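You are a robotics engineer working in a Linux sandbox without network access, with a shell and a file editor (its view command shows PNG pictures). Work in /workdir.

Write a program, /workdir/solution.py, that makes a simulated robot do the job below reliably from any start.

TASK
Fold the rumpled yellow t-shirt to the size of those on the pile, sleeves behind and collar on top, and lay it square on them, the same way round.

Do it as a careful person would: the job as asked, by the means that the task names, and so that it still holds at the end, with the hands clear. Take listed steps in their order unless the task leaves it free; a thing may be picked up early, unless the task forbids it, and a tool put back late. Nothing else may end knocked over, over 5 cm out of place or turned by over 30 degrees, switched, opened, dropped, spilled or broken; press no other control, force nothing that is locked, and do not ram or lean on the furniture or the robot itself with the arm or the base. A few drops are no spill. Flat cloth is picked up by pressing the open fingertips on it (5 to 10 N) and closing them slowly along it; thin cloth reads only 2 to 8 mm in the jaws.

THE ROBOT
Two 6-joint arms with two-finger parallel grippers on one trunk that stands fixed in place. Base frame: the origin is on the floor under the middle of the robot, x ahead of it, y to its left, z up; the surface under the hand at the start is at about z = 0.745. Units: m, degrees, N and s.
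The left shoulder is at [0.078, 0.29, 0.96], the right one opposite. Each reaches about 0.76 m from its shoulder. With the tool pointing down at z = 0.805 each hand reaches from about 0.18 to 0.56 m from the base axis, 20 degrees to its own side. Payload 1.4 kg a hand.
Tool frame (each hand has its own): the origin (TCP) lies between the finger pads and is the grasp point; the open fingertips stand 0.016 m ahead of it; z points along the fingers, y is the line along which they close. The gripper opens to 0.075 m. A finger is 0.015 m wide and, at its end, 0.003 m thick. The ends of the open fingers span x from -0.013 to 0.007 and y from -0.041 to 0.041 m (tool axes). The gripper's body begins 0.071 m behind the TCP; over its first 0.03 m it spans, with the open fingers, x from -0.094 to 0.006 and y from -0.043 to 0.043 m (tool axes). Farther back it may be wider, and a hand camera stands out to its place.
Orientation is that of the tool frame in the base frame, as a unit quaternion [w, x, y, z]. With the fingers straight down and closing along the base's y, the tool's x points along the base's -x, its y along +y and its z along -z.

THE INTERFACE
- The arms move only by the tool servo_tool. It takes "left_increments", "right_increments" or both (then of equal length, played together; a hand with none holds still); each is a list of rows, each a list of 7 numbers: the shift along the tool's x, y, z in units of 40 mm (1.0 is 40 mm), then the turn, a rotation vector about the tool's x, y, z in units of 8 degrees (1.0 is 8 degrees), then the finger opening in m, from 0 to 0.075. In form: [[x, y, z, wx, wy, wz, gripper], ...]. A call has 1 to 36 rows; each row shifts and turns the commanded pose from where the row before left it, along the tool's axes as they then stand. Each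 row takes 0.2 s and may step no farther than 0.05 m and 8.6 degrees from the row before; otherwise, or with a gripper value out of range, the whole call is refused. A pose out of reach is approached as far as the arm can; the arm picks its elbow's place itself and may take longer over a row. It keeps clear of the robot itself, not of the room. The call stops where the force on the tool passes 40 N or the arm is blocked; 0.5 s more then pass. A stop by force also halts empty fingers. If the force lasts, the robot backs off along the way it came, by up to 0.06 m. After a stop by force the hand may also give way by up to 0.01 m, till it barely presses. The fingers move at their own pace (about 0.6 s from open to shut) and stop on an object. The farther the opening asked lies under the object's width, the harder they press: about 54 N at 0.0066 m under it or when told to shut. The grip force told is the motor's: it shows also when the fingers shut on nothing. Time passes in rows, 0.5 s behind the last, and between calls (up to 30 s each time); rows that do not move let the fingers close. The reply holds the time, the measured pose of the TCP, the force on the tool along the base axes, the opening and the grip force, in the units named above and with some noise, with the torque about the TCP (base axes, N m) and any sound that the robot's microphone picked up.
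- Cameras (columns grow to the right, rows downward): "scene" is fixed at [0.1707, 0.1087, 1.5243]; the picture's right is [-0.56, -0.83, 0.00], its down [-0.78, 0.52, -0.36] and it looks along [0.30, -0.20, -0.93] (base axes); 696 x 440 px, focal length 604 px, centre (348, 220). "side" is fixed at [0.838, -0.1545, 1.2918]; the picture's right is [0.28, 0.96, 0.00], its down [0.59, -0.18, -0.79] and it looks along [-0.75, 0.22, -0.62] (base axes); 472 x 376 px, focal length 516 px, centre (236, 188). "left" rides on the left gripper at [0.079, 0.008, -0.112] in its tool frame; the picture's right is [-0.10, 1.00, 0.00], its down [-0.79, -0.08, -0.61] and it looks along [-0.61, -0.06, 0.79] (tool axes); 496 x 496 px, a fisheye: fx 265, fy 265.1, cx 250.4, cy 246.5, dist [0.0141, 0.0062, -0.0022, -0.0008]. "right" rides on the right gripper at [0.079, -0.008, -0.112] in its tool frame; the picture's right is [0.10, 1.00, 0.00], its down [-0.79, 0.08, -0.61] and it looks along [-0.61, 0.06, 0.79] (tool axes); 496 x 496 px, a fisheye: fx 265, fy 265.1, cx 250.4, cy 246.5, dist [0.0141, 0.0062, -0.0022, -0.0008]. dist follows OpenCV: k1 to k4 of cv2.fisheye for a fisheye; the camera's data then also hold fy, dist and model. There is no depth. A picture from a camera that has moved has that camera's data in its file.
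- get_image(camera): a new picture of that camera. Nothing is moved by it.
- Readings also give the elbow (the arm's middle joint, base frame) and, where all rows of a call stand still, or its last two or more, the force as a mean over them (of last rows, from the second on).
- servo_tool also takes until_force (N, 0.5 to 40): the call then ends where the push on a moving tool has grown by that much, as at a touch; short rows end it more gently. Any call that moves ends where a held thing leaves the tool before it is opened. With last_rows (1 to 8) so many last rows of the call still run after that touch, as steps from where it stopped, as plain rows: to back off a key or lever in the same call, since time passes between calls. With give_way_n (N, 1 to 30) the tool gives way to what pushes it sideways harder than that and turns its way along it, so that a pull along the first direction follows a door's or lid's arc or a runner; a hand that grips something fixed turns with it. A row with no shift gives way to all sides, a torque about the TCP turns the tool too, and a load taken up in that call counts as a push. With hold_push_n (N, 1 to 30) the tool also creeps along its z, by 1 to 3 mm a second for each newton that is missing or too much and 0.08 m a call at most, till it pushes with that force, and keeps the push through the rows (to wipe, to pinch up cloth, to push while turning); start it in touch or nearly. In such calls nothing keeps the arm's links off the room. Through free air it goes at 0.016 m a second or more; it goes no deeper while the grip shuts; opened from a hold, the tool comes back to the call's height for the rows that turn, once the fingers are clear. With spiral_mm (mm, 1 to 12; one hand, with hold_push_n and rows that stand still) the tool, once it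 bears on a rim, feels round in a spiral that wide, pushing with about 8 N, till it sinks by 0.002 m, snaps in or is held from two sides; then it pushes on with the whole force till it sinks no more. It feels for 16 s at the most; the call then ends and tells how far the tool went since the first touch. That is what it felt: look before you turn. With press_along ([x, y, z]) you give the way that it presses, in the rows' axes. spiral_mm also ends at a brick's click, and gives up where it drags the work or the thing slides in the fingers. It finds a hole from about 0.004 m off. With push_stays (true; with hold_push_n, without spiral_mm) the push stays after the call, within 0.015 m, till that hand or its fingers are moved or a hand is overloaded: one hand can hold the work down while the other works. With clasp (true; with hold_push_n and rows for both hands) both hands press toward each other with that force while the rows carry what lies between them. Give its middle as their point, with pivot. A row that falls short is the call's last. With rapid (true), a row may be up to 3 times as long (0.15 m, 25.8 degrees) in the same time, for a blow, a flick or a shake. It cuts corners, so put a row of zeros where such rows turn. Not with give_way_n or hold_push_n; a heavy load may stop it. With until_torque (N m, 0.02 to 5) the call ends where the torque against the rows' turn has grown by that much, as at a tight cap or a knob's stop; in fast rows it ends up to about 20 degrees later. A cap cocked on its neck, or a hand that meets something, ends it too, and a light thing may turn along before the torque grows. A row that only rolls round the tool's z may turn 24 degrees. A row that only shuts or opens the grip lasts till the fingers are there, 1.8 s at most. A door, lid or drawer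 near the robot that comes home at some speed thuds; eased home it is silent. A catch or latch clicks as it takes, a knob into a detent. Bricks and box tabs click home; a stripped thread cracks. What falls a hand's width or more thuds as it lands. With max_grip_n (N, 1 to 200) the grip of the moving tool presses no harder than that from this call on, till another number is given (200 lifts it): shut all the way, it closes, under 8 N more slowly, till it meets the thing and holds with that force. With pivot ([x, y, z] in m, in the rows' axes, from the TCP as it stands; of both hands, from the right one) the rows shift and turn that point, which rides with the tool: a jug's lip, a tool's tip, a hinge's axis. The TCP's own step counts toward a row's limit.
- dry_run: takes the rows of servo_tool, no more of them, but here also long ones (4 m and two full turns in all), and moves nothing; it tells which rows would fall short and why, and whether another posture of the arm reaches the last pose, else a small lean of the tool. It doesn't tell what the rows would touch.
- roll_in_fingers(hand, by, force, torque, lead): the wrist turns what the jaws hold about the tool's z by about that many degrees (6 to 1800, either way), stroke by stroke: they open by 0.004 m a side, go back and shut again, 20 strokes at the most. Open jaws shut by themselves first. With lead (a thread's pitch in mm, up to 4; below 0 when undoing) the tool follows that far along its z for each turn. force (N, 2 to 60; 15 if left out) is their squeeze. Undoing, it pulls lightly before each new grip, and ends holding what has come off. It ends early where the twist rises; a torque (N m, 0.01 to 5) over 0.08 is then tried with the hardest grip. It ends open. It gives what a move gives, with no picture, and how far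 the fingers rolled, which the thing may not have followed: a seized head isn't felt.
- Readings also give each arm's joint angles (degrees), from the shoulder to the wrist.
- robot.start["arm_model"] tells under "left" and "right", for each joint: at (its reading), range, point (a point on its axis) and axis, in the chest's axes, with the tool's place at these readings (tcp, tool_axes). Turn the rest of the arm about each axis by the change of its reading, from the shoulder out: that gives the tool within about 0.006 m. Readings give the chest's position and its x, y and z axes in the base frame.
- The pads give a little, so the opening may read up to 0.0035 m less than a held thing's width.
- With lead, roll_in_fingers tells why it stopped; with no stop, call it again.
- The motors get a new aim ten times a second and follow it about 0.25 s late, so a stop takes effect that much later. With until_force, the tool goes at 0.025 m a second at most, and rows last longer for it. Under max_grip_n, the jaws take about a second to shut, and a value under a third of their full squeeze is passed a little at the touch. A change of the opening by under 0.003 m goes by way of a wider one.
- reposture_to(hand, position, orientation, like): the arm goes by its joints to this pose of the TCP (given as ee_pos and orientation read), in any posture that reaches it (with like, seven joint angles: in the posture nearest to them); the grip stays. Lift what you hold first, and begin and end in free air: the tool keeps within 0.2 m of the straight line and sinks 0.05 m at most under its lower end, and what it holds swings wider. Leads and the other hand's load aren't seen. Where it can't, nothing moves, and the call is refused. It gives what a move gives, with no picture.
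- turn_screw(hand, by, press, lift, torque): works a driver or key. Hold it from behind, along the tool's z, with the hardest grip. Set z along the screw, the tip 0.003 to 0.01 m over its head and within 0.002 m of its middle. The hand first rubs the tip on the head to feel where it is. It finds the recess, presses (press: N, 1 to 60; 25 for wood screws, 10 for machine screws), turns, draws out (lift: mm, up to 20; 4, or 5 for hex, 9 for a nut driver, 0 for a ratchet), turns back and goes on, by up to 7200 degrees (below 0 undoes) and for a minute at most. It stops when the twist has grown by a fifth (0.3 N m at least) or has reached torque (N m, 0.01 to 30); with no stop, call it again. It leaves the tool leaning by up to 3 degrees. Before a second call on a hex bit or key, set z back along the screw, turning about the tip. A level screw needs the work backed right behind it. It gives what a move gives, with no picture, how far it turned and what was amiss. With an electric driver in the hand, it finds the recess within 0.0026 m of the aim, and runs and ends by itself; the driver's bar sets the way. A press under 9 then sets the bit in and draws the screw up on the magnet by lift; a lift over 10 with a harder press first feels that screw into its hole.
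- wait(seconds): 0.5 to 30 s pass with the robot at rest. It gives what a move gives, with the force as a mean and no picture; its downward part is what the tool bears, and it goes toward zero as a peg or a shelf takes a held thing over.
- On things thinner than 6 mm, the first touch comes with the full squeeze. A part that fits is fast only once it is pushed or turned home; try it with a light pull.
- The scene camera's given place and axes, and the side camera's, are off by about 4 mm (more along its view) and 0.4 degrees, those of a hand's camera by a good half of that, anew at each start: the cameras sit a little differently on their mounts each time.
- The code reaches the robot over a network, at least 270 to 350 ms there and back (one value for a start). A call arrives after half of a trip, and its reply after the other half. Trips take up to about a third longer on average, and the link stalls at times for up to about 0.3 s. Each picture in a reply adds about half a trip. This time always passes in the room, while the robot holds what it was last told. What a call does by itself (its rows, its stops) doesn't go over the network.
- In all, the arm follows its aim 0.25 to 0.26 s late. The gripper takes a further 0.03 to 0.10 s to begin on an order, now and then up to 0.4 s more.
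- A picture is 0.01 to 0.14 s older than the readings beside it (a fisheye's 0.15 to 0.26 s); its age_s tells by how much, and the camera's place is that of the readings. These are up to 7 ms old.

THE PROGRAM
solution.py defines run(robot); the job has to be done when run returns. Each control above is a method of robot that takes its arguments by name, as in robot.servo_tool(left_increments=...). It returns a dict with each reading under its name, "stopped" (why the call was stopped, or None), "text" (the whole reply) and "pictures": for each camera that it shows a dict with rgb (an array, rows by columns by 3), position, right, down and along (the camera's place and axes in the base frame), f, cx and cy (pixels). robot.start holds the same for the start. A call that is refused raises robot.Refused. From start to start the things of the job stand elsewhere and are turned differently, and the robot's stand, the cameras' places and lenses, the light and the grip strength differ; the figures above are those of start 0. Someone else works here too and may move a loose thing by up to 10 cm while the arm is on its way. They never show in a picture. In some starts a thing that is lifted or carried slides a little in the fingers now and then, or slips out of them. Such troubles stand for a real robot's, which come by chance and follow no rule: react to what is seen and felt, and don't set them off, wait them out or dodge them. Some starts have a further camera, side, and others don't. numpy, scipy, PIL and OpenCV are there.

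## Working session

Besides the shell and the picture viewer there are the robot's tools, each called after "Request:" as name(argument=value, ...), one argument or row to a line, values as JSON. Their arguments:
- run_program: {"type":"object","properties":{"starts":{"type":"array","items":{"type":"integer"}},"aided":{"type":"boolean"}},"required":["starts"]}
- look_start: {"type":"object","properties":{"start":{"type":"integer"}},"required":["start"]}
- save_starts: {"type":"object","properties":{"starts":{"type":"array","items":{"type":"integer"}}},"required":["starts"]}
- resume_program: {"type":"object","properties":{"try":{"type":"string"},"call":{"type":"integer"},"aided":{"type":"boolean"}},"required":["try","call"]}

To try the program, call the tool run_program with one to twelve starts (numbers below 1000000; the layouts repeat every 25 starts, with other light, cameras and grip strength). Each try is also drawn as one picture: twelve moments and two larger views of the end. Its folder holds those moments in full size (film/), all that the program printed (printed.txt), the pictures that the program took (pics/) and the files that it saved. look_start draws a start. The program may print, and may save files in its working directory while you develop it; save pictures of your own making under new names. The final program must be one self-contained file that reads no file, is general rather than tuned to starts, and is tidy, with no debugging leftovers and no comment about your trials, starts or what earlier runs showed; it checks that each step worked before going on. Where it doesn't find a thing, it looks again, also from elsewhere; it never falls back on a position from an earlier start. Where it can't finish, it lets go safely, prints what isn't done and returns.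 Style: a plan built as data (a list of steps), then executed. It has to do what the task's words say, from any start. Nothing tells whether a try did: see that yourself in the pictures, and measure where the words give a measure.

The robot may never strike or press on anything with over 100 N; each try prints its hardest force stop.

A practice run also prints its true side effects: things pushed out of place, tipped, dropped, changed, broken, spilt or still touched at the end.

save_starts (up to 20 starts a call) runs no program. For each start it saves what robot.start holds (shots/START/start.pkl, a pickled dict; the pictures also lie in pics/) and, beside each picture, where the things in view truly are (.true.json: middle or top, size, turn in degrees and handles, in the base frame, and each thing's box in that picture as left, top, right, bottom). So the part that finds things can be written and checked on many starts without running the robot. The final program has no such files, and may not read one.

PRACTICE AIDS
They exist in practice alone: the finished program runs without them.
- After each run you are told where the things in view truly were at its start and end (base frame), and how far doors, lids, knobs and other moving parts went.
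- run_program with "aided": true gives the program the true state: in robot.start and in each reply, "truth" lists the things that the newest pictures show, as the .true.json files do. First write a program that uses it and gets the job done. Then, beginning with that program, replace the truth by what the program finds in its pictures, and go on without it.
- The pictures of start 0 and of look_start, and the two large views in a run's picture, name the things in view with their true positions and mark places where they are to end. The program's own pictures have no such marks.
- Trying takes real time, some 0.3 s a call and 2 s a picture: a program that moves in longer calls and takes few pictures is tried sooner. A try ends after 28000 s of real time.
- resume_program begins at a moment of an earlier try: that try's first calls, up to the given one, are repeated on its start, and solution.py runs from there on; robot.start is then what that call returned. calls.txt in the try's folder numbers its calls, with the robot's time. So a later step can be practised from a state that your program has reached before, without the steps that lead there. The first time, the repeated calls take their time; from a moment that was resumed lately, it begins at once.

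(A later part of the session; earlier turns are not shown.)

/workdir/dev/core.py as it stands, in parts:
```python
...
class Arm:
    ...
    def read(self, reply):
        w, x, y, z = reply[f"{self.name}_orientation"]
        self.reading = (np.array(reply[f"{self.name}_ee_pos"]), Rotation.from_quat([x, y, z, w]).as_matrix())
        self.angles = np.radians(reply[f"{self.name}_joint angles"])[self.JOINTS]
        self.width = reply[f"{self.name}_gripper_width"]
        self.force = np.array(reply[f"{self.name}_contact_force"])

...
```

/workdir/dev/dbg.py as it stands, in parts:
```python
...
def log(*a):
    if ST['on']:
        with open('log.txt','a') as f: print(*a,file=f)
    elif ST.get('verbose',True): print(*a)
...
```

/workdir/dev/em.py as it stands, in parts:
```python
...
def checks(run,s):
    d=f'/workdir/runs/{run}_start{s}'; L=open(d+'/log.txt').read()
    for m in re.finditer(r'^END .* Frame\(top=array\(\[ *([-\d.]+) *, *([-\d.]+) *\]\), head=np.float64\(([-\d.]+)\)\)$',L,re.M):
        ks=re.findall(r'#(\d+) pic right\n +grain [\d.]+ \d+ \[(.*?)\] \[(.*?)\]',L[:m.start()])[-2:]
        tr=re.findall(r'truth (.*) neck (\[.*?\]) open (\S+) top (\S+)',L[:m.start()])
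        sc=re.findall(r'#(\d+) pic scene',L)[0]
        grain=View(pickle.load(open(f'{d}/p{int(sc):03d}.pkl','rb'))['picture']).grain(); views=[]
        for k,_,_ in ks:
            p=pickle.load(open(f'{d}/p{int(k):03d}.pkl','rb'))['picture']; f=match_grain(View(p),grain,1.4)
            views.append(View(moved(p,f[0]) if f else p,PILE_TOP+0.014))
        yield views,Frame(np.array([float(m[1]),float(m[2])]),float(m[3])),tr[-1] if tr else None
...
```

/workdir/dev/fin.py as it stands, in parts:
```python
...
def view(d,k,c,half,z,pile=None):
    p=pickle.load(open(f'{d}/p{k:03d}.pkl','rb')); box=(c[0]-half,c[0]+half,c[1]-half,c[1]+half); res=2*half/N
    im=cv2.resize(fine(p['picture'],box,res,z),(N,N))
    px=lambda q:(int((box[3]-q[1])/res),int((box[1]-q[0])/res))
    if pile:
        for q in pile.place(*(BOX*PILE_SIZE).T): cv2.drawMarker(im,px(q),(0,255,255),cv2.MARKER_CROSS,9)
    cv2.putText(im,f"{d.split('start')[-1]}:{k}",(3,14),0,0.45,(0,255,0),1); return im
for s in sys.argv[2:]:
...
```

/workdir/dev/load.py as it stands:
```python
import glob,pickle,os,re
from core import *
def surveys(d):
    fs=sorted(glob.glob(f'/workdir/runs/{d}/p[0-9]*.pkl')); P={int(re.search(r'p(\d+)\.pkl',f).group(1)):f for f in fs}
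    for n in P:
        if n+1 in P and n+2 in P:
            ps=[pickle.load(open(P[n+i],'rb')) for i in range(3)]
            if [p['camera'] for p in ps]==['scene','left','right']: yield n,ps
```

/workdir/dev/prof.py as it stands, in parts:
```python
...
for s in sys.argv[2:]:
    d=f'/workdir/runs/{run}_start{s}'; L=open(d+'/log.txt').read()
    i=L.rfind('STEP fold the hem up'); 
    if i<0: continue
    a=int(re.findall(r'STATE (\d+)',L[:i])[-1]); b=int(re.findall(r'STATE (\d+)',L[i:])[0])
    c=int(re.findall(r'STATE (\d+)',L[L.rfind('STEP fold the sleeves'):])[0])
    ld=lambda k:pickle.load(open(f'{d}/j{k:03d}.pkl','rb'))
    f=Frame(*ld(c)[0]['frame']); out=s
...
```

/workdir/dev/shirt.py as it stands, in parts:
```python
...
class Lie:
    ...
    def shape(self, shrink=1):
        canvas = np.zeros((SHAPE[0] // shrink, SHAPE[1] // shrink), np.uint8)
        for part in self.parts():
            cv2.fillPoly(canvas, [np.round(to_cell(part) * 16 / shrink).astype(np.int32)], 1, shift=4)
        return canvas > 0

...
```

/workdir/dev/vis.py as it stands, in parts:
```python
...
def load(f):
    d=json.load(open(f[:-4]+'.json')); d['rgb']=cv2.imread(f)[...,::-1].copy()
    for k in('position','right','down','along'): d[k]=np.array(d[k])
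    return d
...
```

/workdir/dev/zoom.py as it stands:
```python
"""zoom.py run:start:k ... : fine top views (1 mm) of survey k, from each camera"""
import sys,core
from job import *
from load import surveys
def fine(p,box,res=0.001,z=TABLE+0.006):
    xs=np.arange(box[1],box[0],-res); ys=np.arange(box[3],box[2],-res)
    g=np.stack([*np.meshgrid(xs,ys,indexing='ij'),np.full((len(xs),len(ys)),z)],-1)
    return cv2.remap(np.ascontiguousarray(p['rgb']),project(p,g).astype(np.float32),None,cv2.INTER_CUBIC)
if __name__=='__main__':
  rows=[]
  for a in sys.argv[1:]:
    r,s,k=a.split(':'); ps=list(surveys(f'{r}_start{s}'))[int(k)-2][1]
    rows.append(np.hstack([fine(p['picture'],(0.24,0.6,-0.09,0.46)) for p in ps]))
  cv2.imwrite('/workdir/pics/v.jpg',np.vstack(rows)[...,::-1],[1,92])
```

View /workdir/pics/v1.jpg

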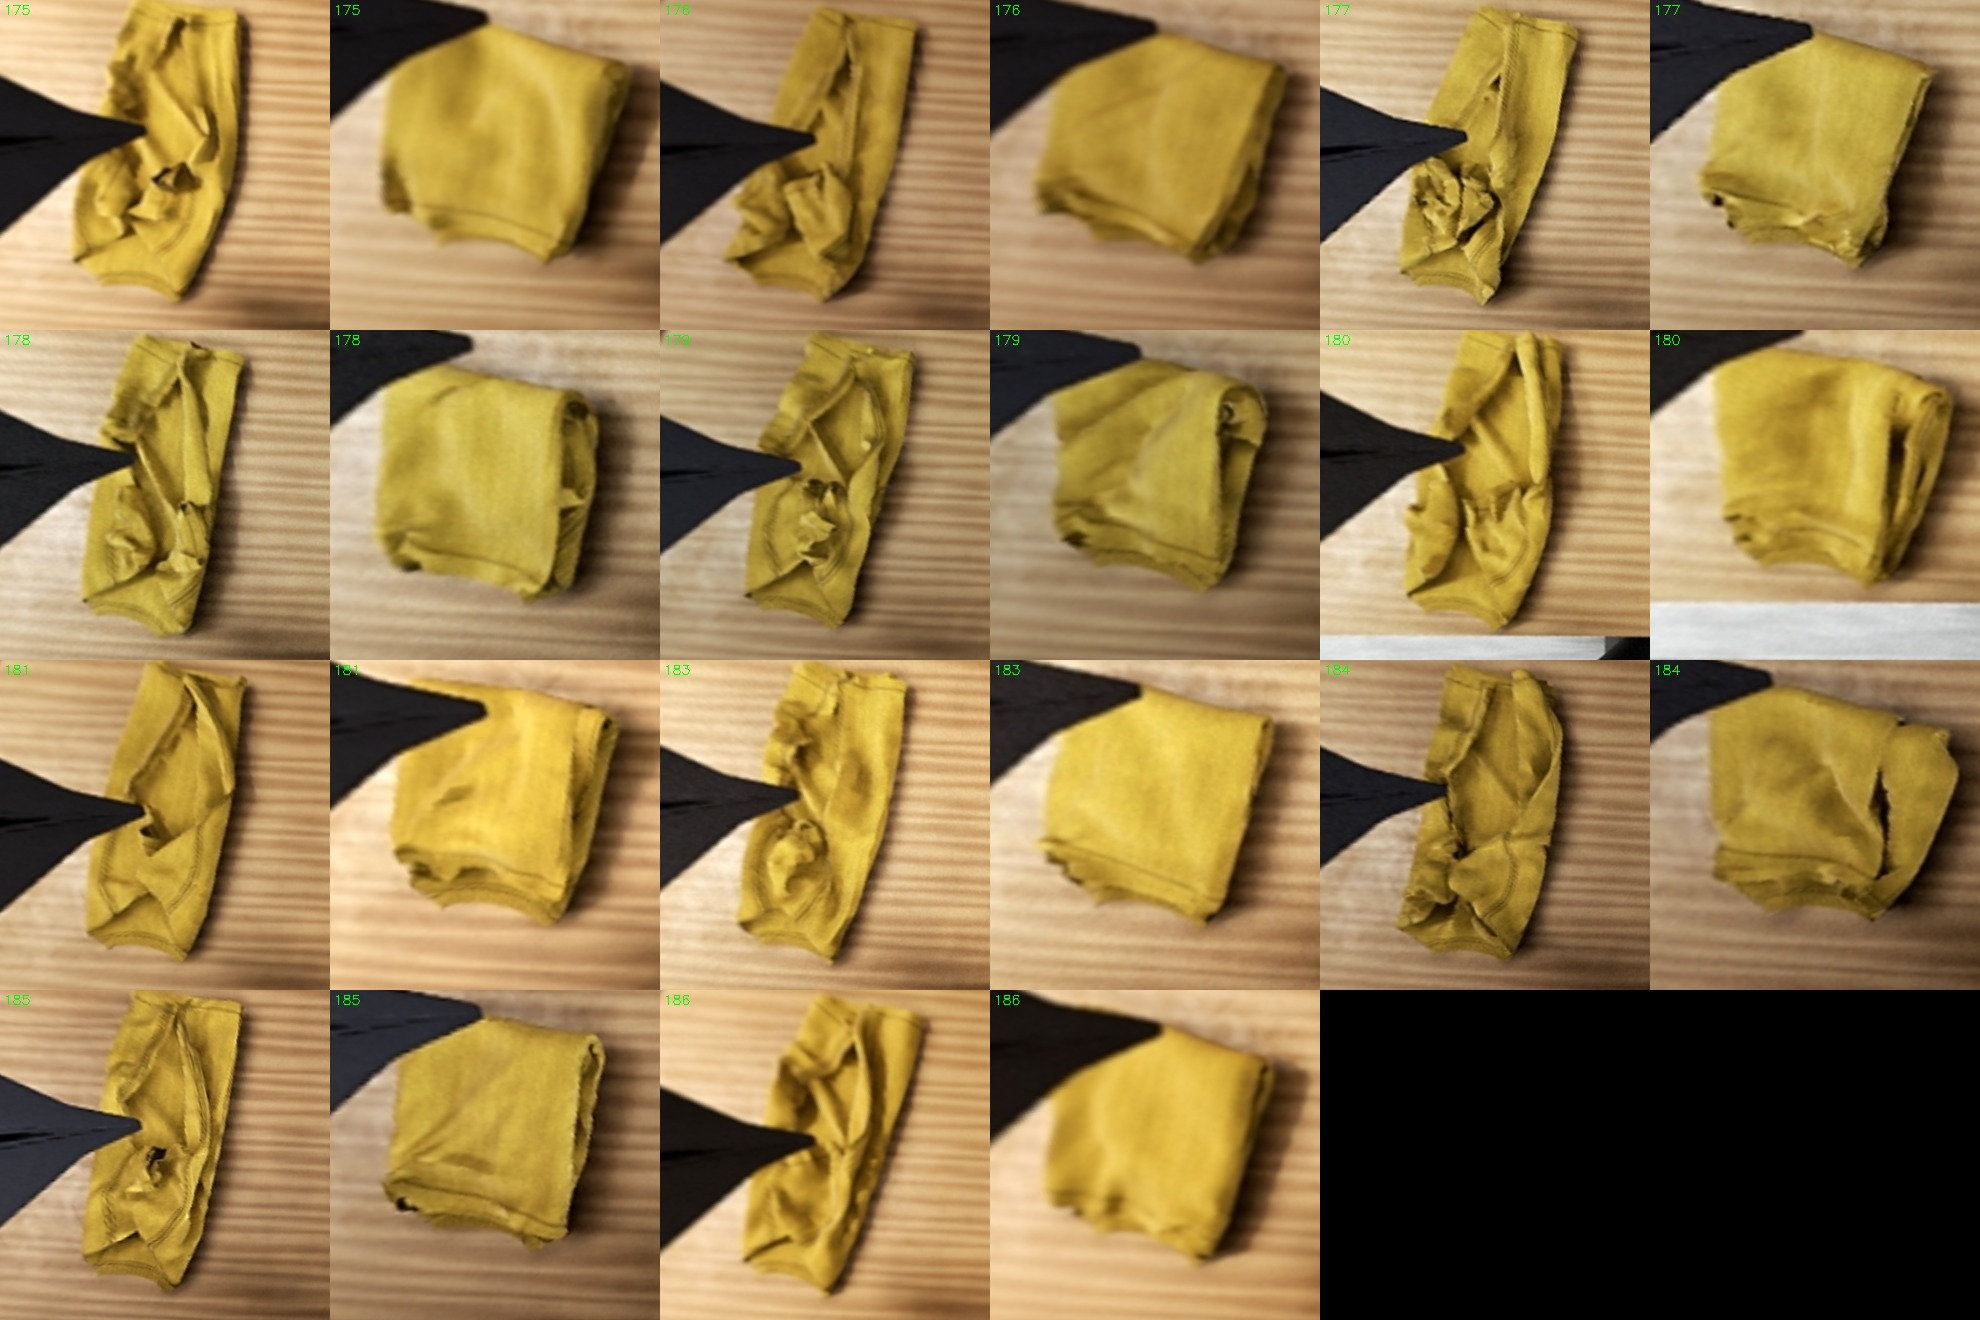

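View /workdir/pics/v.jpg

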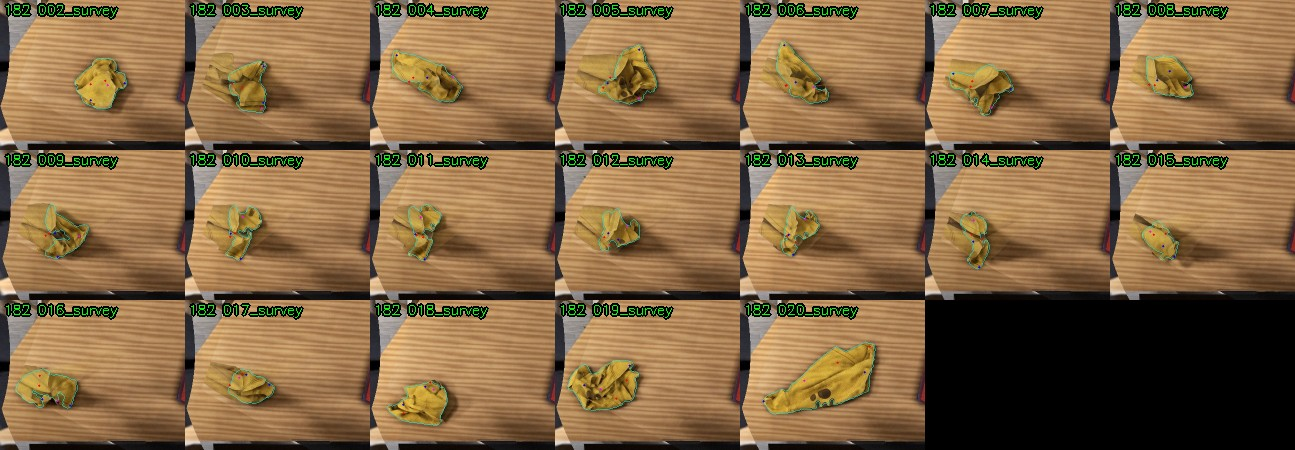

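```bash
cd /workdir; grep -n "pic \|saved" runs/032_start182/log.txt | sed -n 14,32p | tr '\n' ' '; python3 - <<'E'
import pickle,cv2,numpy as np,re
d='/workdir/runs/032_start182'; L=open(d+'/log.txt').read()
sc=[int(k) for k in re.findall(r'#(\d+) pic scene',L)]
rows=[]
for k in (sc[2],sc[4],sc[9]):
    ims=[pickle.load(open(f'{d}/p{k+i:03d}.pkl','rb'))['picture']['rgb'] for i in range(3)]
    rows.append(np.hstack([cv2.resize(i,(int(i.shape[1]*440/i.shape[0]),440)) for i in ims]))
cv2.imwrite('pics/v.jpg',np.vstack(rows)[...,::-1])
E
sed -n '/saved 2 survey/,/saved 4 survey/p' runs/032_start182/log.txt | cut -c1-200
```

```text
45:#21 pic left 47:#22 pic right 50:saved 2 survey 60:#29 pic scene 61:#30 pic left 63:#31 pic right 66:saved 3 survey 77:#38 pic scene 78:#39 pic left 80:#40 pic right 83:saved 4 survey 94:#47 pic scene 95:#48 pic left 97:#49 pic right 100:saved 5 survey 111:#56 pic scene 112:#57 pic left 114:#58 pic right 117:saved 6 survey saved 2 survey
STATE 22
MOVE? string {'left': [0.47, 0.08]}
#23 [120s cpu13.9 t=40.1] n=2 | l [0.37, 0.373, 1.097] e[0, 3, -3] F[0, 0, -2] w56.1
   axes left [0.458 0.094] wanted [-49. 131.] got -47 0
#24 dry 15 ok
#25 [167s cpu14.1 t=45.9] n=15 | l [0.459, 0.1, 0.764] e[12, -1, 14] F[4, -2, 6] w4.8
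#26 [270s cpu14.4 t=52.9] n=30 | l [0.322, 0.42, 0.783] e[3, 0, 2] F[1, 0, 2] w4.1 | r [0.222, -0.401, 1.05] e[2, -1, 0] F[1, 0, 1] w0.0
#27 [289s cpu14.4 t=55.1] n=6 | l [0.307, 0.442, 0.853] e[-2, -2, -3] F[3, 0, -2] w50.3
#28 [311s cpu14.5 t=57.6] n=8 | l [0.371, 0.37, 1.098] e[1, 0, -2] F[1, 1, -2] w0.0 | r [0.371, -0.158, 1.099] e[1, 2, -1] F[-2, -2, -2] w0.0
#29 pic scene
#30 pic left
   grain 0.96 50956 [-0.1  0.1  0. ] [-1. -2. -0.]
#31 pic right
   grain 0.95 63560 [ 0. -0. -0.] [-0.  0.  1.]
   truth [[0.369, 0.311, 0.856], [0.385, 0.352, 1.015], [0.31, 0.228, 0.754], [0.455, 0.225, 0.758]] neck [0.288, 0.233, 0.747] open 0.18 top 1.083
saved 3 survey
STATE 31
   string 0.203
MOVE? string {'left': [0.474, 0.244]}
#32 [351s cpu16.4 t=62.7] n=2 | l [0.37, 0.37, 1.098] e[0, 0, -2] F[0, 0, -1] w56.1
   axes left [0.457 0.25 ] wanted [-19. 161.] got -19 0
#33 dry 15 ok
#34 [401s cpu16.6 t=68.2] n=15 | l [0.454, 0.256, 0.765] e[9, 4, 14] F[1, 0, 7] w5.1
#35 [504s cpu16.8 t=75.5] n=31 | l [0.321, 0.419, 0.785] e[3, 0, 4] F[1, -1, 3] w4.8 | r [0.222, -0.4, 1.051] e[2, 0, 1] F[1, -1, 2] w0.0
#36 [526s cpu16.9 t=77.6] n=6 | l [0.304, 0.442, 0.851] e[-5, -1, -5] F[-2, -2, -2] w49.6
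#37 [551s cpu17.0 t=80.2] n=8 | l [0.369, 0.373, 1.097] e[-1, 3, -3] F[-2, 0, -4] w1.7 | r [0.369, -0.162, 1.101] e[-1, -2, 1] F[-4, -2, -5] w0.0
#38 pic scene
#39 pic left
   grain 0.95 46185 [-0.1  0.2  0.1] [-1. -6.  0.]
#40 pic right
   grain 0.95 64755 [ 0.  -0.2  0. ] [-2. -2.  1.]
   truth [[0.409, 0.367, 0.846], [0.392, 0.383, 1.026], [0.409, 0.312, 0.746], [0.499, 0.434, 0.749]] neck [0.411, 0.21, 0.754] open 0.24 top 1.084
saved 4 survey
```

View /workdir/pics/v.jpg

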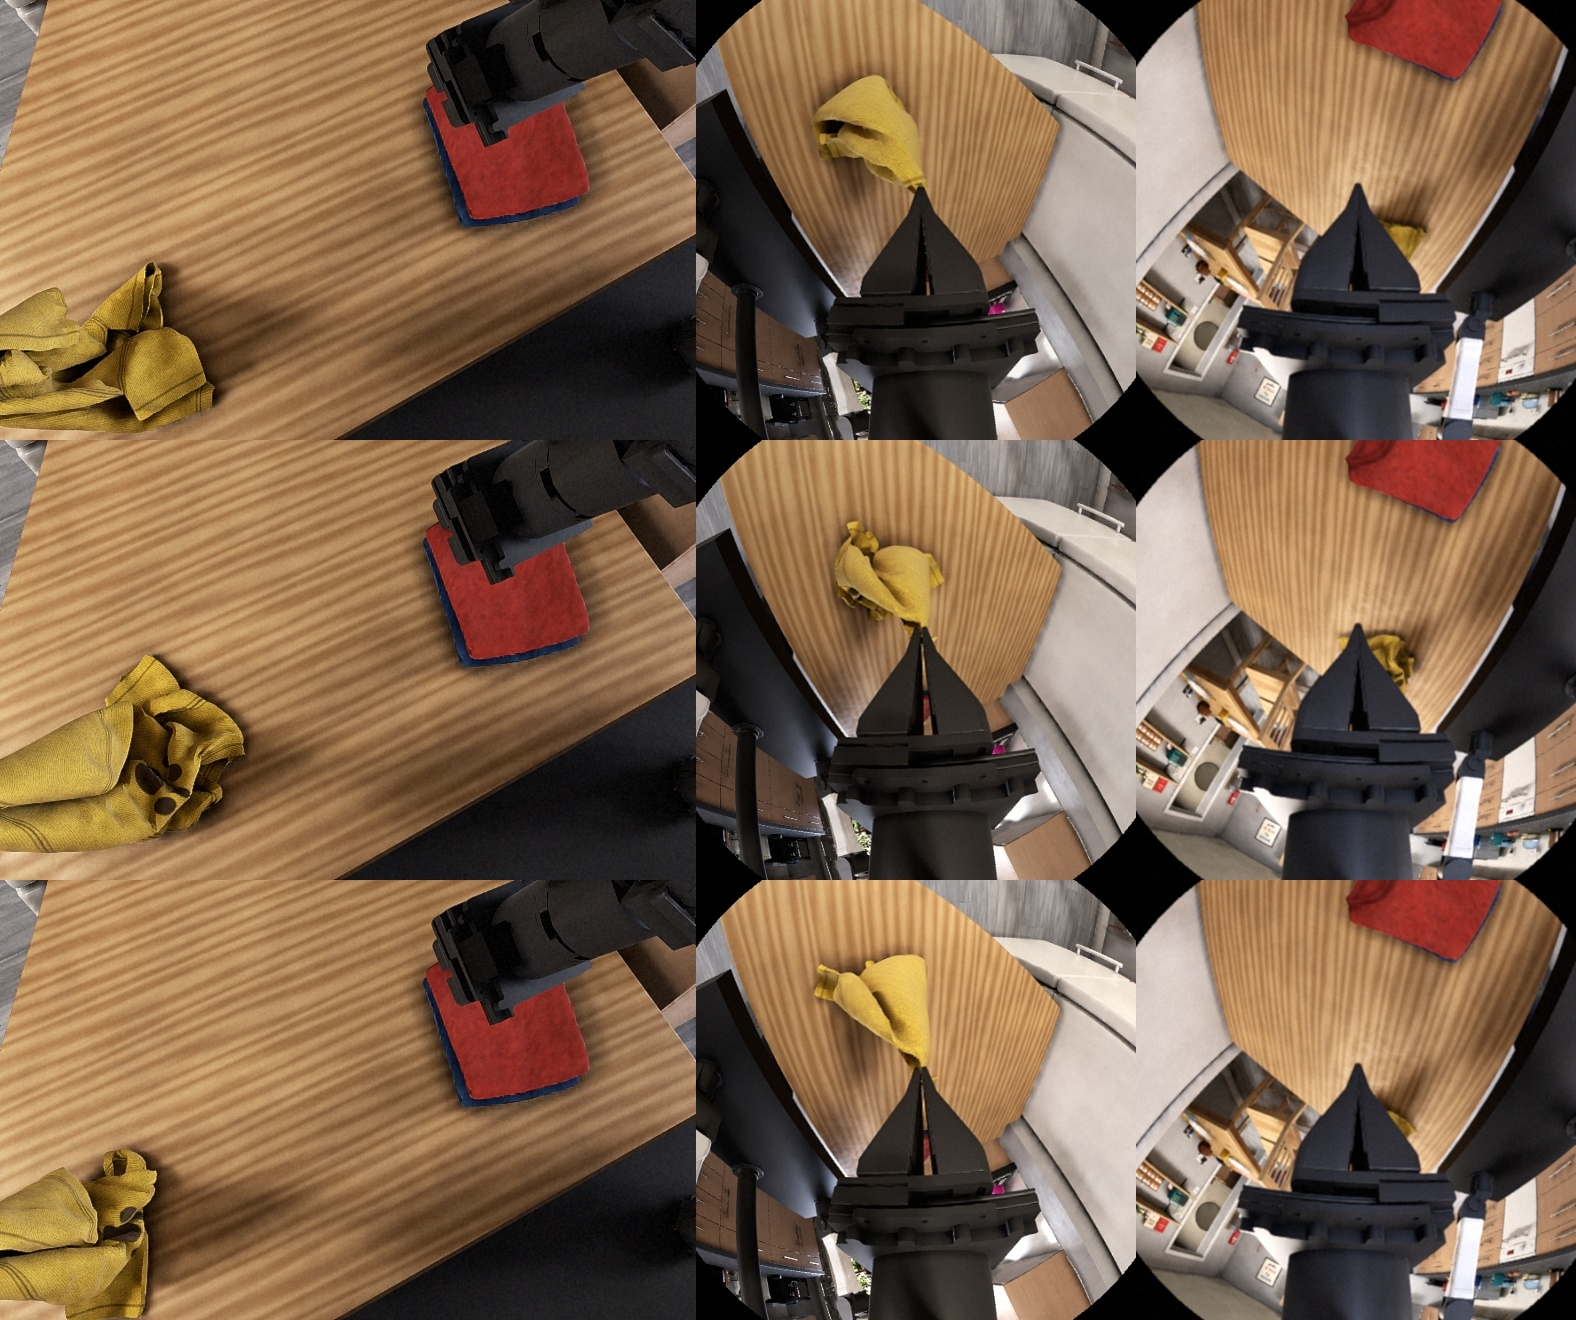

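```bash
cd /workdir/dev; cat > st2.py <<'E'
"""st2.py run start...: flat / after hem corners / after sleeves, from the right camera"""
import sys,pickle,re
from job import *
from zoom import fine
run=sys.argv[1]; tiles=[]; cam=int(os.environ.get('CAM',2)) if (os:=__import__('os')) else 2
for s in sys.argv[2:]:
    d=f'/workdir/runs/{run}_start{s}'; L=open(d+'/log.txt').read()
    i=L.rfind("STEP fold the hem's"); ks=[int(re.findall(r'STATE (\d+)',L[:i])[-1])]+[int(k) for k in re.findall(r'STATE (\d+)',L[i:])[:2]]
    for k in ks:
        st,tr,_=pickle.load(open(f'{d}/j{k:03d}.pkl','rb')); N=330; half=0.25; cen=(0.44,0.08)
        im=cv2.resize(fine(st['pics'][cam][0],(cen[0]-half,cen[0]+half,cen[1]-half,cen[1]+half),2*half/N,0.752),(N,N)); cv2.putText(im,f'{s}:{k}',(3,14),0,0.45,(0,255,0),1); tiles.append(im)
tiles+=[np.zeros_like(tiles[0])]*(-len(tiles)%6)
cv2.imwrite('/workdir/pics/v.jpg',np.vstack([np.hstack(tiles[i:i+6]) for i in range(0,len(tiles),6)])[...,::-1],[1,92])
E
python3 st2.py 032 176 178 177 179 183 180 175 181 185 184; cd ..; for s in 177 180; do sed -n "/STEP fold the hem's/,/STEP tuck/p" runs/032_start$s/log.txt | grep -v "pic\|grain\|saved\|dry" | sed -e 's/\[[0-9]*s cpu[^]]*\]//' | cut -c1-170; done
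```

```text
STEP fold the hem's corners in 188.7
   side left 0.38 0.161
#81  n=2 | l [0.372, 0.373, 1.098] e[2, 3, -2] F[1, 0, 0] w46.0
   axes left [0.633 0.196] wanted [-16.] got -18 27
#83  n=15 | l [0.631, 0.198, 0.765] e[17, 2, 18] F[5, 0, 4] w2.8
   axes left [0.592 0.044] wanted [-16.] got -18 29
#84  n=19 | l [0.365, 0.366, 1.089] e[-5, -4, -11] F[1, 0, -2] w0.0
   side right 0.38 0.161
#85  n=2 | r [0.373, -0.16, 1.098] e[3, 0, -2] F[2, 1, 1] w46.0
   axes right [ 0.551 -0.087] wanted [-16.] got -17 21
#87  n=16 | r [0.542, -0.084, 0.762] e[5, 1, 15] F[-5, -3, 4] w2.5
   axes right [0.598 0.064] wanted [-16.] got 6 46
#88  n=18 | r [0.365, -0.16, 1.101] e[-5, 0, 1] F[-1, -1, -1] w0.0
#89  n=3 | l [0.364, 0.367, 1.089] e[-6, -3, -11] F[0, 0, -2] w0.0 | r [0.365, -0.161, 1.101] e[-5, -1, 1] F[-1, -1, -2] w0.0
   truth [[0.628, 0.06, 0.76], [0.627, 0.016, 0.769], [0.339, -0.007, 0.746], [0.392, 0.253, 0.756]] neck [0.246, 0.162, 0.748] open 0.64 top 0.782
STATE 92
STEP fold the sleeves in 215.0
   side left 0.145 0.165
#93  n=2 | l [0.363, 0.366, 1.089] e[-7, -4, -10] F[-1, 0, -2] w46.0
   axes left [0.409 0.265] wanted [-16.] got -18 0
#95  n=15 | l [0.409, 0.264, 0.763] e[8, 2, 11] F[1, 1, 6] w3.8
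   axes left [0.375 0.139] wanted [-16.] got -15 0
#96  n=21 | l [0.378, 0.375, 1.097] e[8, 5, -3] F[3, 0, 2] w0.0
   side right 0.145 0.158
#97  n=2 | r [0.365, -0.161, 1.102] e[-5, -1, 2] F[-1, 0, -1] w46.0
   axes right [ 0.326 -0.018] wanted [-16.] got -17 0
#99  n=16 | r [0.328, -0.015, 0.765] e[6, 5, 13] F[-2, -3, 5] w4.4
   axes right [0.371 0.124] wanted [-16.] got -14 31
#100  n=22 | r [0.374, -0.162, 1.102] e[4, -2, 2] F[2, 1, 2] w0.0
#101  n=3 | l [0.378, 0.375, 1.098] e[8, 5, -2] F[1, 0, -1] w0.0 | r [0.374, -0.163, 1.102] e[4, -3, 2] F[1, 1, 3] w0.0
   truth [[0.62, 0.059, 0.756], [0.636, 0.041, 0.768], [0.37, 0.093, 0.774], [0.37, 0.178, 0.758]] neck [0.245, 0.159, 0.748] open 0.48 top 0.789
STATE 104
   chest 0.795
STEP tuck in what stands out 242.0
STEP fold the hem's corners in 244.4
   side left 0.38 0.16
#100  n=2 | l [0.368, 0.371, 1.095] e[-2, 1, -5] F[-1, 0, -2] w46.0
   axes left [0.618 0.199] wanted [-14.] got -14 24
#102  n=15 | l [0.613, 0.2, 0.761] e[12, 2, 15] F[5, 0, 4] w3.1
   axes left [0.584 0.049] wanted [-14.] got -14 27
#103  n=19 | l [0.371, 0.369, 1.096] e[1, -1, -4] F[0, -2, -4] w0.0
   side right 0.38 0.16
#104  n=2 | r [0.372, -0.16, 1.1] e[2, 0, 0] F[-1, -1, -2] w46.0
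   axes right [ 0.548 -0.084] wanted [-14.] got -12 19
#106  n=16 | r [0.542, -0.08, 0.764] e[7, 3, 17] F[-5, -2, 5] w3.1
   axes right [0.588 0.065] wanted [-14.] got 3 46
#107  n=18 | r [0.372, -0.157, 1.097] e[2, 3, -3] F[-2, 0, -3] w0.0
#108  n=3 | l [0.371, 0.371, 1.098] e[1, 1, -2] F[0, 0, -2] w0.0 | r [0.372, -0.158, 1.097] e[2, 2, -3] F[-3, -1, -2] w0.0
   truth [[0.631, 0.058, 0.761], [0.628, 0.057, 0.78], [0.339, -0.086, 0.752], [0.406, 0.254, 0.746]] neck [0.238, 0.137, 0.751] open 0.66 top 0.783
STATE 111
STEP fold the sleeves in 271.6
   side left 0.145 0.176
#112  n=2 | l [0.371, 0.37, 1.098] e[1, 0, -2] F[1, 0, 0] w46.0
   axes left [0.394 0.272] wanted [-14.] got -13 0
#114  n=15 | l [0.394, 0.271, 0.763] e[8, 2, 11] F[3, 0, 7] w3.9
   axes left [0.36  0.122] wanted [-14.] got -15 0
#115  n=22 | l [0.371, 0.372, 1.097] e[1, 2, -3] F[1, -2, -2] w0.0
   side right 0.145 0.181
#116  n=2 | r [0.372, -0.158, 1.098] e[2, 2, -2] F[-2, -1, -1] w46.0
   axes right [ 0.315 -0.047] wanted [-14.] got -15 0
#118  n=16 | r [0.316, -0.046, 0.763] e[6, 2, 11] F[-1, -4, 7] w3.1
   axes right [0.365 0.141] wanted [-14.] got -13 36
#119  n=26 | r [0.374, -0.159, 1.098] e[4, 1, -2] F[-3, 0, -4] w0.0
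#120  n=3 | l [0.371, 0.372, 1.098] e[1, 2, -2] F[1, -1, 0] w0.0 | r [0.373, -0.159, 1.097] e[3, 1, -3] F[0, 0, -2] w0.0
   truth [[0.627, 0.058, 0.759], [0.634, 0.017, 0.766], [0.39, 0.107, 0.76], [0.381, 0.193, 0.762]] neck [0.237, 0.135, 0.747] open 0.5 top 0.783
STATE 123
   chest 0.842
STEP tuck in what stands out 300.1
```

View /workdir/pics/v.jpg

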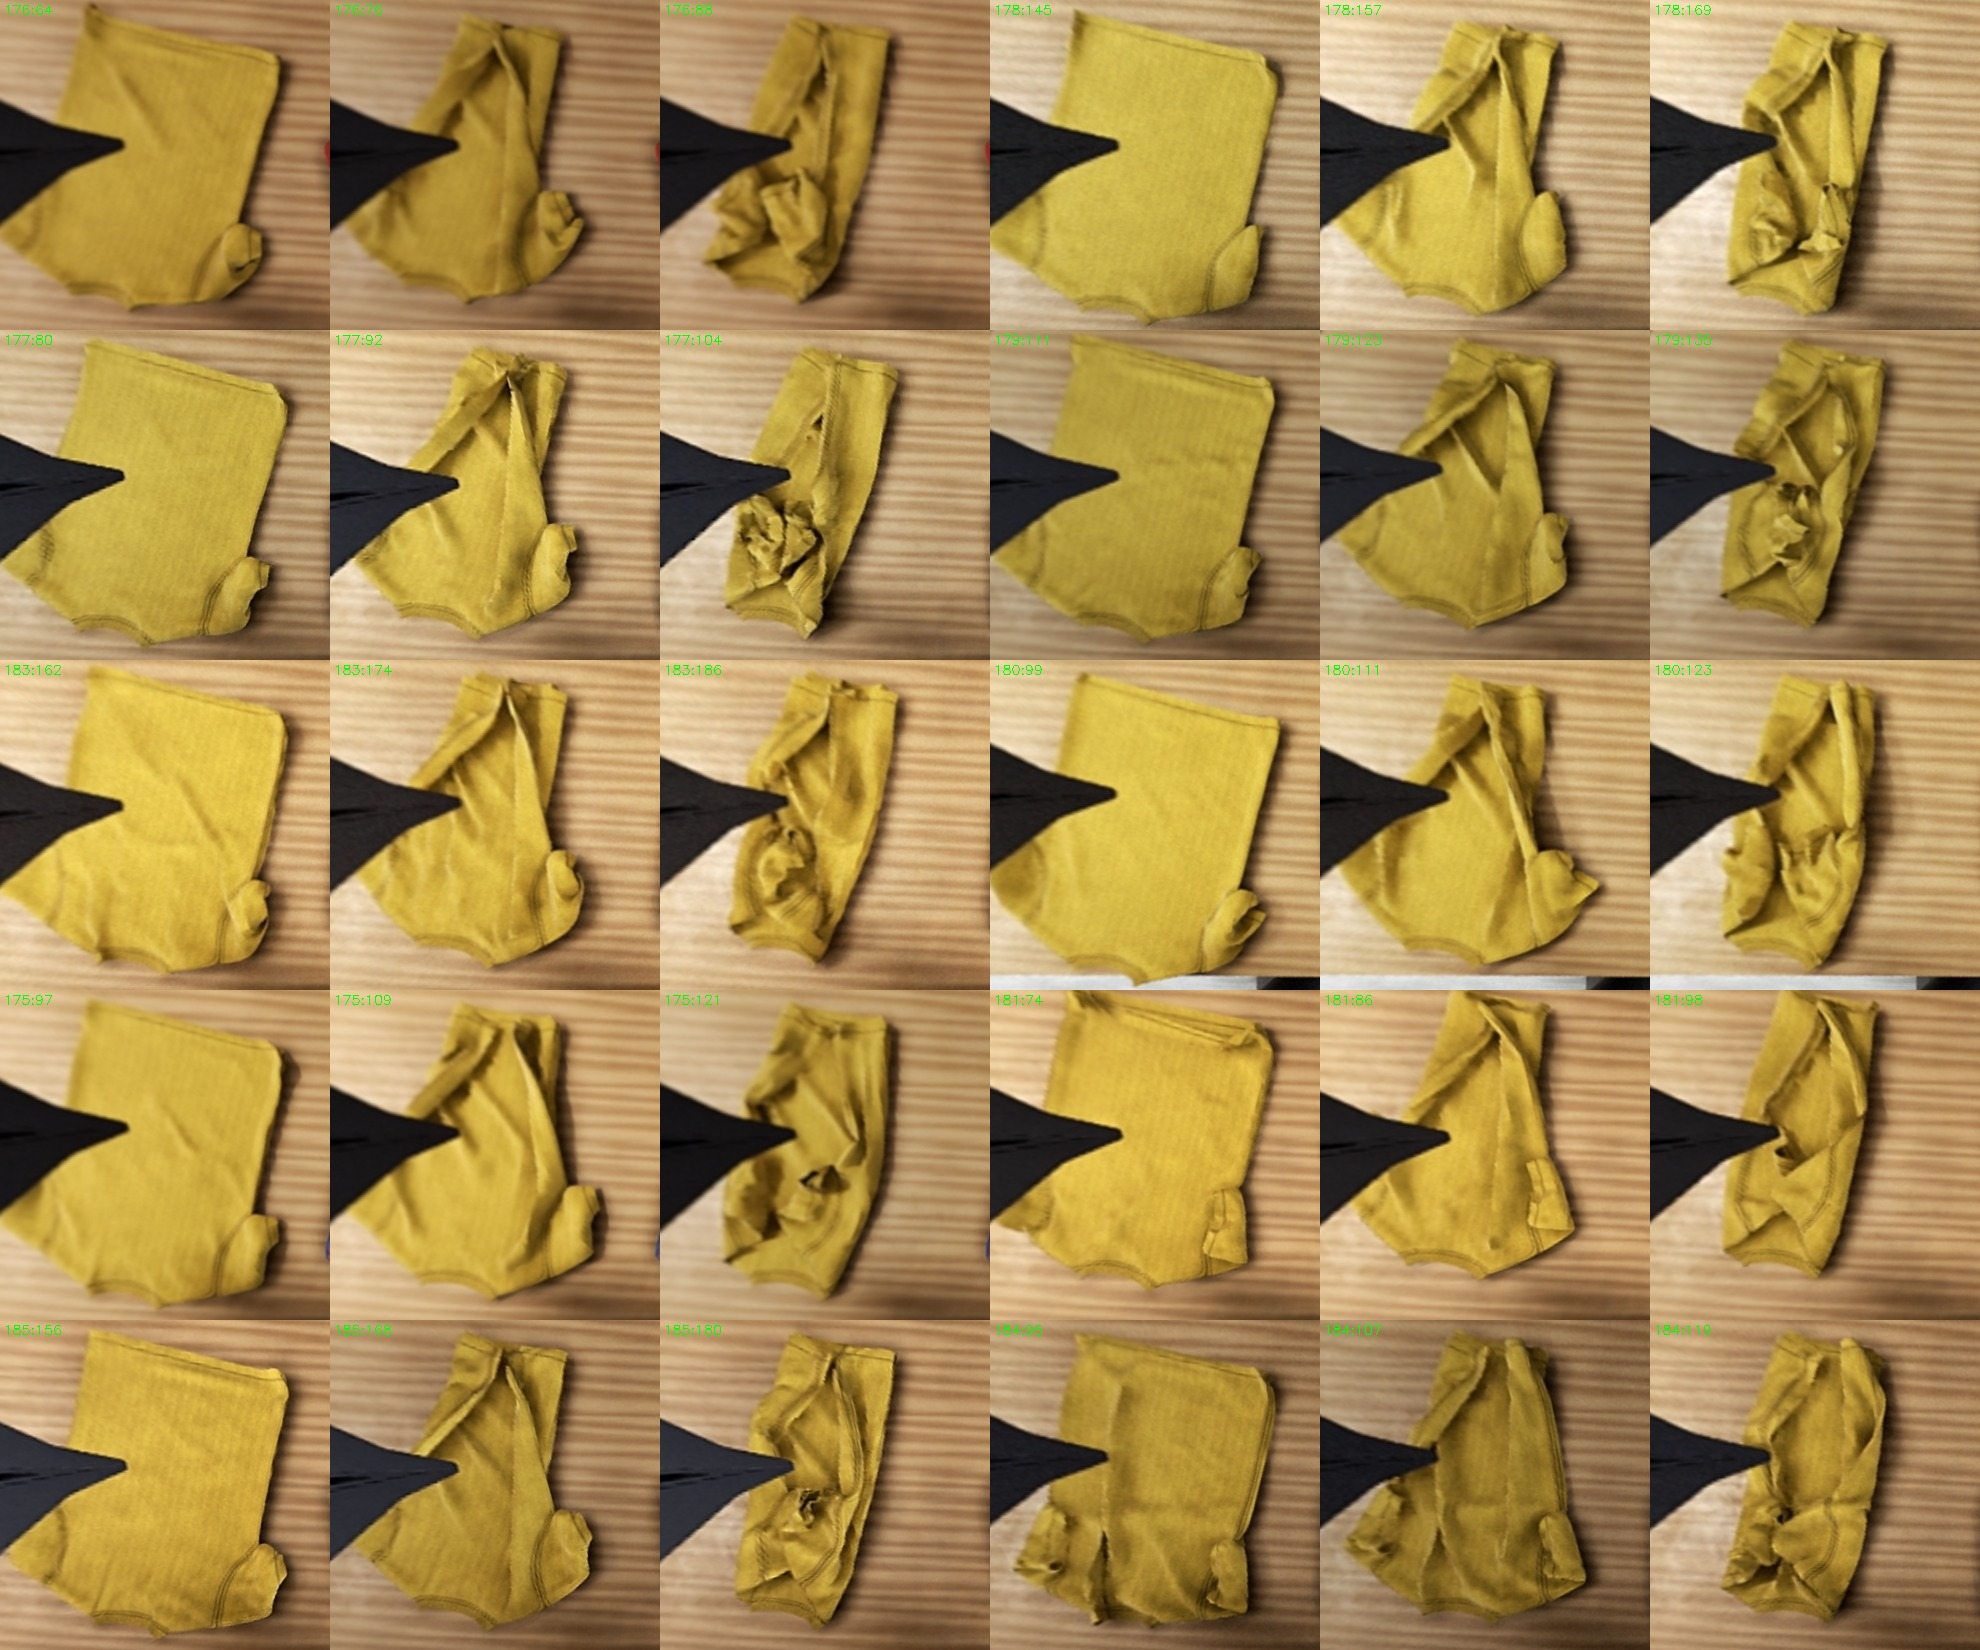

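```bash
cd /workdir/dev; ls; for f in job_v*.py; do echo == $f; grep -n "Step(\"" $f | cut -c1-110; done; grep -n -A14 "def fold_sleeves\|def fold_side" job_v2.py | head -70; for s in 176 181 177 175 180; do grep "STEP fold the hem's" ../runs/032_start$s/log.txt; done
```

```text
__pycache__
act.py
bank.pkl
bank.py
bk.py
build.py
cls.py
core.py
core_v1.py
core_v6.py
dbg.py
em.py
exp014.py
exp017.py
expB.py
expU.py
fake.py
fin.py
fits.pkl
ft.py
grips.py
hm.py
job.py
job_v2.py
job_v3.py
job_v4.py
job_v5.py
job_v6.py
kin.py
lg.sh
lib0.py
lib1.py
load.py
m_left.png
m_right.png
m_scene.png
mont.py
pat.txt
probe20.py
prof.py
reg.pkl
reg.py
s.png
sh.py
sheet.py
shirt.py
shirt_v1.py
st2.py
surv.py
t1.py
t10.py
t11.py
t12.py
t13.py
t14.py
t15.py
t16.py
t17.py
t18.py
t2.py
t3.py
t4.py
t5.py
t6.py
t7.py
t8.py
t9.py
vis.py
zoom.py
zz.py
== job_v2.py
553:    Step("calibrate the arms", Job.calibrate),
554:    Step("find the pile", Job.find_pile),
555:    Step("lay the shirt out flat, face down", Job.lay_out),
556:    Step("fold the sleeves in", Job.fold_sleeves, Job.lay_out),
557:    Step("fold the hem's corners in", Job.fold_hem_corners, Job.lay_out),
558:    Step("fold the hem up to the collar", Job.fold_in_half, Job.lay_out),
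559:    Step("look at the pile again", Job.find_pile),
560:    Step("turn the shirt over onto the pile", Job.stack, Job.lay_out),
561:    Step("check the result", Job.check, Job.lay_out),
== job_v3.py
572:    Step("calibrate the arms", Job.calibrate),
573:    Step("find the pile", Job.find_pile),
574:    Step("lay the shirt out flat, face down", Job.lay_out),
575:    Step("fold the sleeves in", Job.fold_sleeves, Job.lay_out),
576:    Step("fold the hem's corners in", Job.fold_hem_corners, Job.lay_out),
577:    Step("fold the hem up to the collar", Job.fold_in_half, Job.lay_out),
578:    Step("look at the pile again", Job.find_pile),
579:    Step("turn the shirt over onto the pile", Job.stack, Job.lay_out),
580:    Step("check the result", Job.check, Job.lay_out),
== job_v4.py
622:    Step("calibrate the arms", Job.calibrate),
623:    Step("find the pile", Job.find_pile),
624:    Step("lay the shirt out flat, face down", Job.lay_out),
625:    Step("fold the sleeves in", Job.fold_sleeves, Job.lay_out),
626:    Step("fold the hem's corners in", Job.fold_hem_corners, Job.lay_out),
627:    Step("fold the hem up to the collar", Job.fold_in_half, Job.lay_out),
628:    Step("look at the pile again", Job.find_pile),
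629:    Step("turn the shirt over onto the pile", Job.stack, Job.lay_out),
630:    Step("check the result", Job.check, Job.lay_out),
== job_v5.py
635:    Step("calibrate the arms", Job.calibrate),
636:    Step("find the pile", Job.find_pile),
637:    Step("lay the shirt out flat, face down", Job.lay_out),
638:    Step("fold the hem's corners in", Job.fold_hem_corners, Job.lay_out),
639:    Step("fold the sleeves in", Job.fold_sleeves, Job.lay_out),
640:    Step("tuck in what stands out", Job.tuck_in, Job.lay_out),
641:    Step("fold the hem up to the collar", Job.fold_in_half, Job.lay_out),
642:    Step("look at the pile again", Job.find_pile),
643:    Step("turn the shirt over onto the pile", Job.stack, Job.lay_out),
644:    Step("check the result", Job.check, Job.lay_out),
== job_v6.py
659:    Step("calibrate the arms", Job.calibrate),
660:    Step("find the pile", Job.find_pile),
661:    Step("lay the shirt out flat, face down", Job.lay_out),
662:    Step("fold the hem's corners in", Job.fold_hem_corners, Job.lay_out),
663:    Step("fold the sleeves in", Job.fold_sleeves, Job.lay_out),
664:    Step("tuck in what stands out", Job.tuck_in, Job.lay_out),
665:    Step("fold the hem up to the collar", Job.fold_in_half, Job.lay_out),
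666:    Step("look at the pile again", Job.find_pile),
667:    Step("turn the shirt over onto the pile", Job.stack, Job.lay_out),
668:    Step("check the result", Job.check, Job.lay_out),
462:    def fold_sleeves(self):
463-        f = self.frame
464-        for h, s in SIDE.items():
465-            edge = rim(self.mask, f.place(0.0, 0.132), -s * f.left)
466-            out = abs(f.measure(edge)[0]) - PILE_SIZE[0] / 2
467-            self.fold_in(h, edge, s * f.left, PILE_SIZE[0] / 2 - out + 0.030, 0.135, 0.55 * out + 0.01, TABLE + 0.017 - 0.003 * s, 0.05)
468-        self.refit(FLARED, TABLE + 0.008, 0.80, "the sleeves did not stay folded in")
469-
470-    def fold_hem_corners(self):
471-        f = self.frame
472-        for h, s in SIDE.items():
473-            corner = tip_near(self.mask, f.place(-s * 0.14, LENGTH - 0.015), unit(f.up + s * f.left))
474-            if not corner:
475-                raise Trouble("a corner of the hem is not where it should be")
476-            edge = rim(self.mask, f.place(0.0, f.measure(corner.xy)[1] - 0.025), -s * f.left)
STEP fold the hem's corners in 164.3
STEP fold the hem's corners in 173.8
STEP fold the hem's corners in 188.7
STEP fold the hem's corners in 226.7
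STEP fold the hem's corners in 244.4
```

```bash
cd /workdir/dev; ls ../runs | sed 's/_start.*//' | sort | uniq -c | tail -12 | tr '\n' ' '; ls -d ../runs/02[6-9]* | tr '\n' ' '; sed -n '/def fold_in(/,/def fold_in_half/p' job_v4.py; cat > st3.py <<'E'
import sys,pickle,re,glob
from job import *
from zoom import fine
tiles=[]
for d in sorted(glob.glob(f'/workdir/runs/{sys.argv[1]}_start*')):
    L=open(d+'/log.txt').read(); i=L.rfind("STEP fold the sleeves")
    if i<0: continue
    ks=[int(re.findall(r'#(\d+) pic right',L[:i])[-1])]+[int(k) for k in re.findall(r'#(\d+) pic right',L[i:])[:2]]
    if len(ks)<3: continue
    for k in ks:
        p=pickle.load(open(f'{d}/p{k:03d}.pkl','rb'))['picture']; N=330; half=0.25; cen=(0.44,0.08)
        im=cv2.resize(fine(p,(cen[0]-half,cen[0]+half,cen[1]-half,cen[1]+half),2*half/N,0.752),(N,N)); cv2.putText(im,f"{d.split('start')[-1]}:{k}",(3,14),0,0.45,(0,255,0),1); tiles.append(im)
tiles=tiles[:24]; tiles+=[np.zeros_like(tiles[0])]*(-len(tiles)%6)
cv2.imwrite('/workdir/pics/v.jpg',np.vstack([np.hstack(tiles[i:i+6]) for i in range(0,len(tiles),6)])[...,::-1],[1,92])
E
r=$(ls -d ../runs/02[6-9]* | sed 's/.*runs.//; s/_start.*//' | sort | uniq -c | awk '$1>5{print $2}' | tail -1); echo run $r; python3 st3.py $r
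```

```text
      1 021       6 022       1 023       1 024       1 025       6 026       6 027       1 028       1 029      12 030      12 031      12 032 ../runs/026_start75 ../runs/026_start77 ../runs/026_start80 ../runs/026_start82 ../runs/026_start84 ../runs/026_start86 ../runs/027_start100 ../runs/027_start101 ../runs/027_start103 ../runs/027_start104 ../runs/027_start106 ../runs/027_start107 ../runs/028_start104 ../runs/029_start104     def fold_in(self, hand, edge, inward, side, down, height, z, sweep):
        """Pinch this hand's edge of the shirt and turn it over, to so far from the middle and from the collar."""
        f = self.frame
        self.pinch({hand: Grip(Edge(edge, inward), (f.head + 180,))})
        to = f.place(-SIDE[hand] * side, down)
        axes = best_tool(self.arms[hand], to + 0.03 * inward, (f.head + 180,))
        self.move(*fold_legs(self.arms, {hand: (axes, to)}, height, z, sweep), Leg({hand: LOOK[hand]}, FAST))

    def fold_sleeves(self):
        f = self.frame
        for h, s in SIDE.items():
            edge = rim(self.mask, f.place(0.0, 0.132), -s * f.left)
            out = abs(f.measure(edge)[0]) - PILE_SIZE[0] / 2
            log('   sleeve', round(out + PILE_SIZE[0] / 2, 3))  #dbg
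            self.fold_in(h, edge, s * f.left, PILE_SIZE[0] / 2 - out + 0.019, 0.135, 0.55 * out + 0.01, TABLE + 0.017 - 0.003 * s, 0.05)
        self.survey(TABLE + 0.012)
        chest = f.patch(0.3, -0.05, 0.21)
        share = overlap(self.mask & chest, fill(f.place(*FOLDED.T)) & chest)
        log('   chest', round(share, 3))  #dbg
        if share < 0.8:
            raise Trouble("the sleeves did not stay folded in")

    def hem_corner(self, hand, side):
        f, s = self.frame, SIDE[hand]
        corner = tip_near(self.mask, f.place(-s * side, LENGTH - 0.005), unit(f.up + s * f.left))
        if not corner:
            raise Trouble("a corner of the hem is not where it should be")
        return corner

    def fold_hem_corners(self):
        f = self.frame
        for attempt in range(2):
            edges = {h: rim(self.mask, f.place(0.0, f.measure(self.hem_corner(h, 0.12).xy)[1] - 0.025), -s * f.left)
                     for h, s in SIDE.items()}
            log('   corner', {h: np.round(f.measure(e), 3) for h, e in edges.items()})  #dbg
            wide = [h for h in HANDS if abs(f.measure(edges[h])[0]) > 0.106 + 0.004 * attempt]
            for h in wide:
                side = np.interp(abs(f.measure(edges[h])[0]), [0.10, 0.135], [0.085, 0.046])
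                self.fold_in(h, edges[h], SIDE[h] * f.left, side, LENGTH - 0.019, 0.04, TABLE + 0.012, 0.03)
            if wide:
                self.survey(TABLE + 0.014)
        strip = fit_package(self.mask, f, (PILE_SIZE[0], LENGTH))
        log('   PKG', strip)  #dbg
        if strip.share < 0.85:
            raise Trouble("the hem's corners did not stay folded in")
        self.frame = strip.frame

    def fold_in_half(self):
run 027
```

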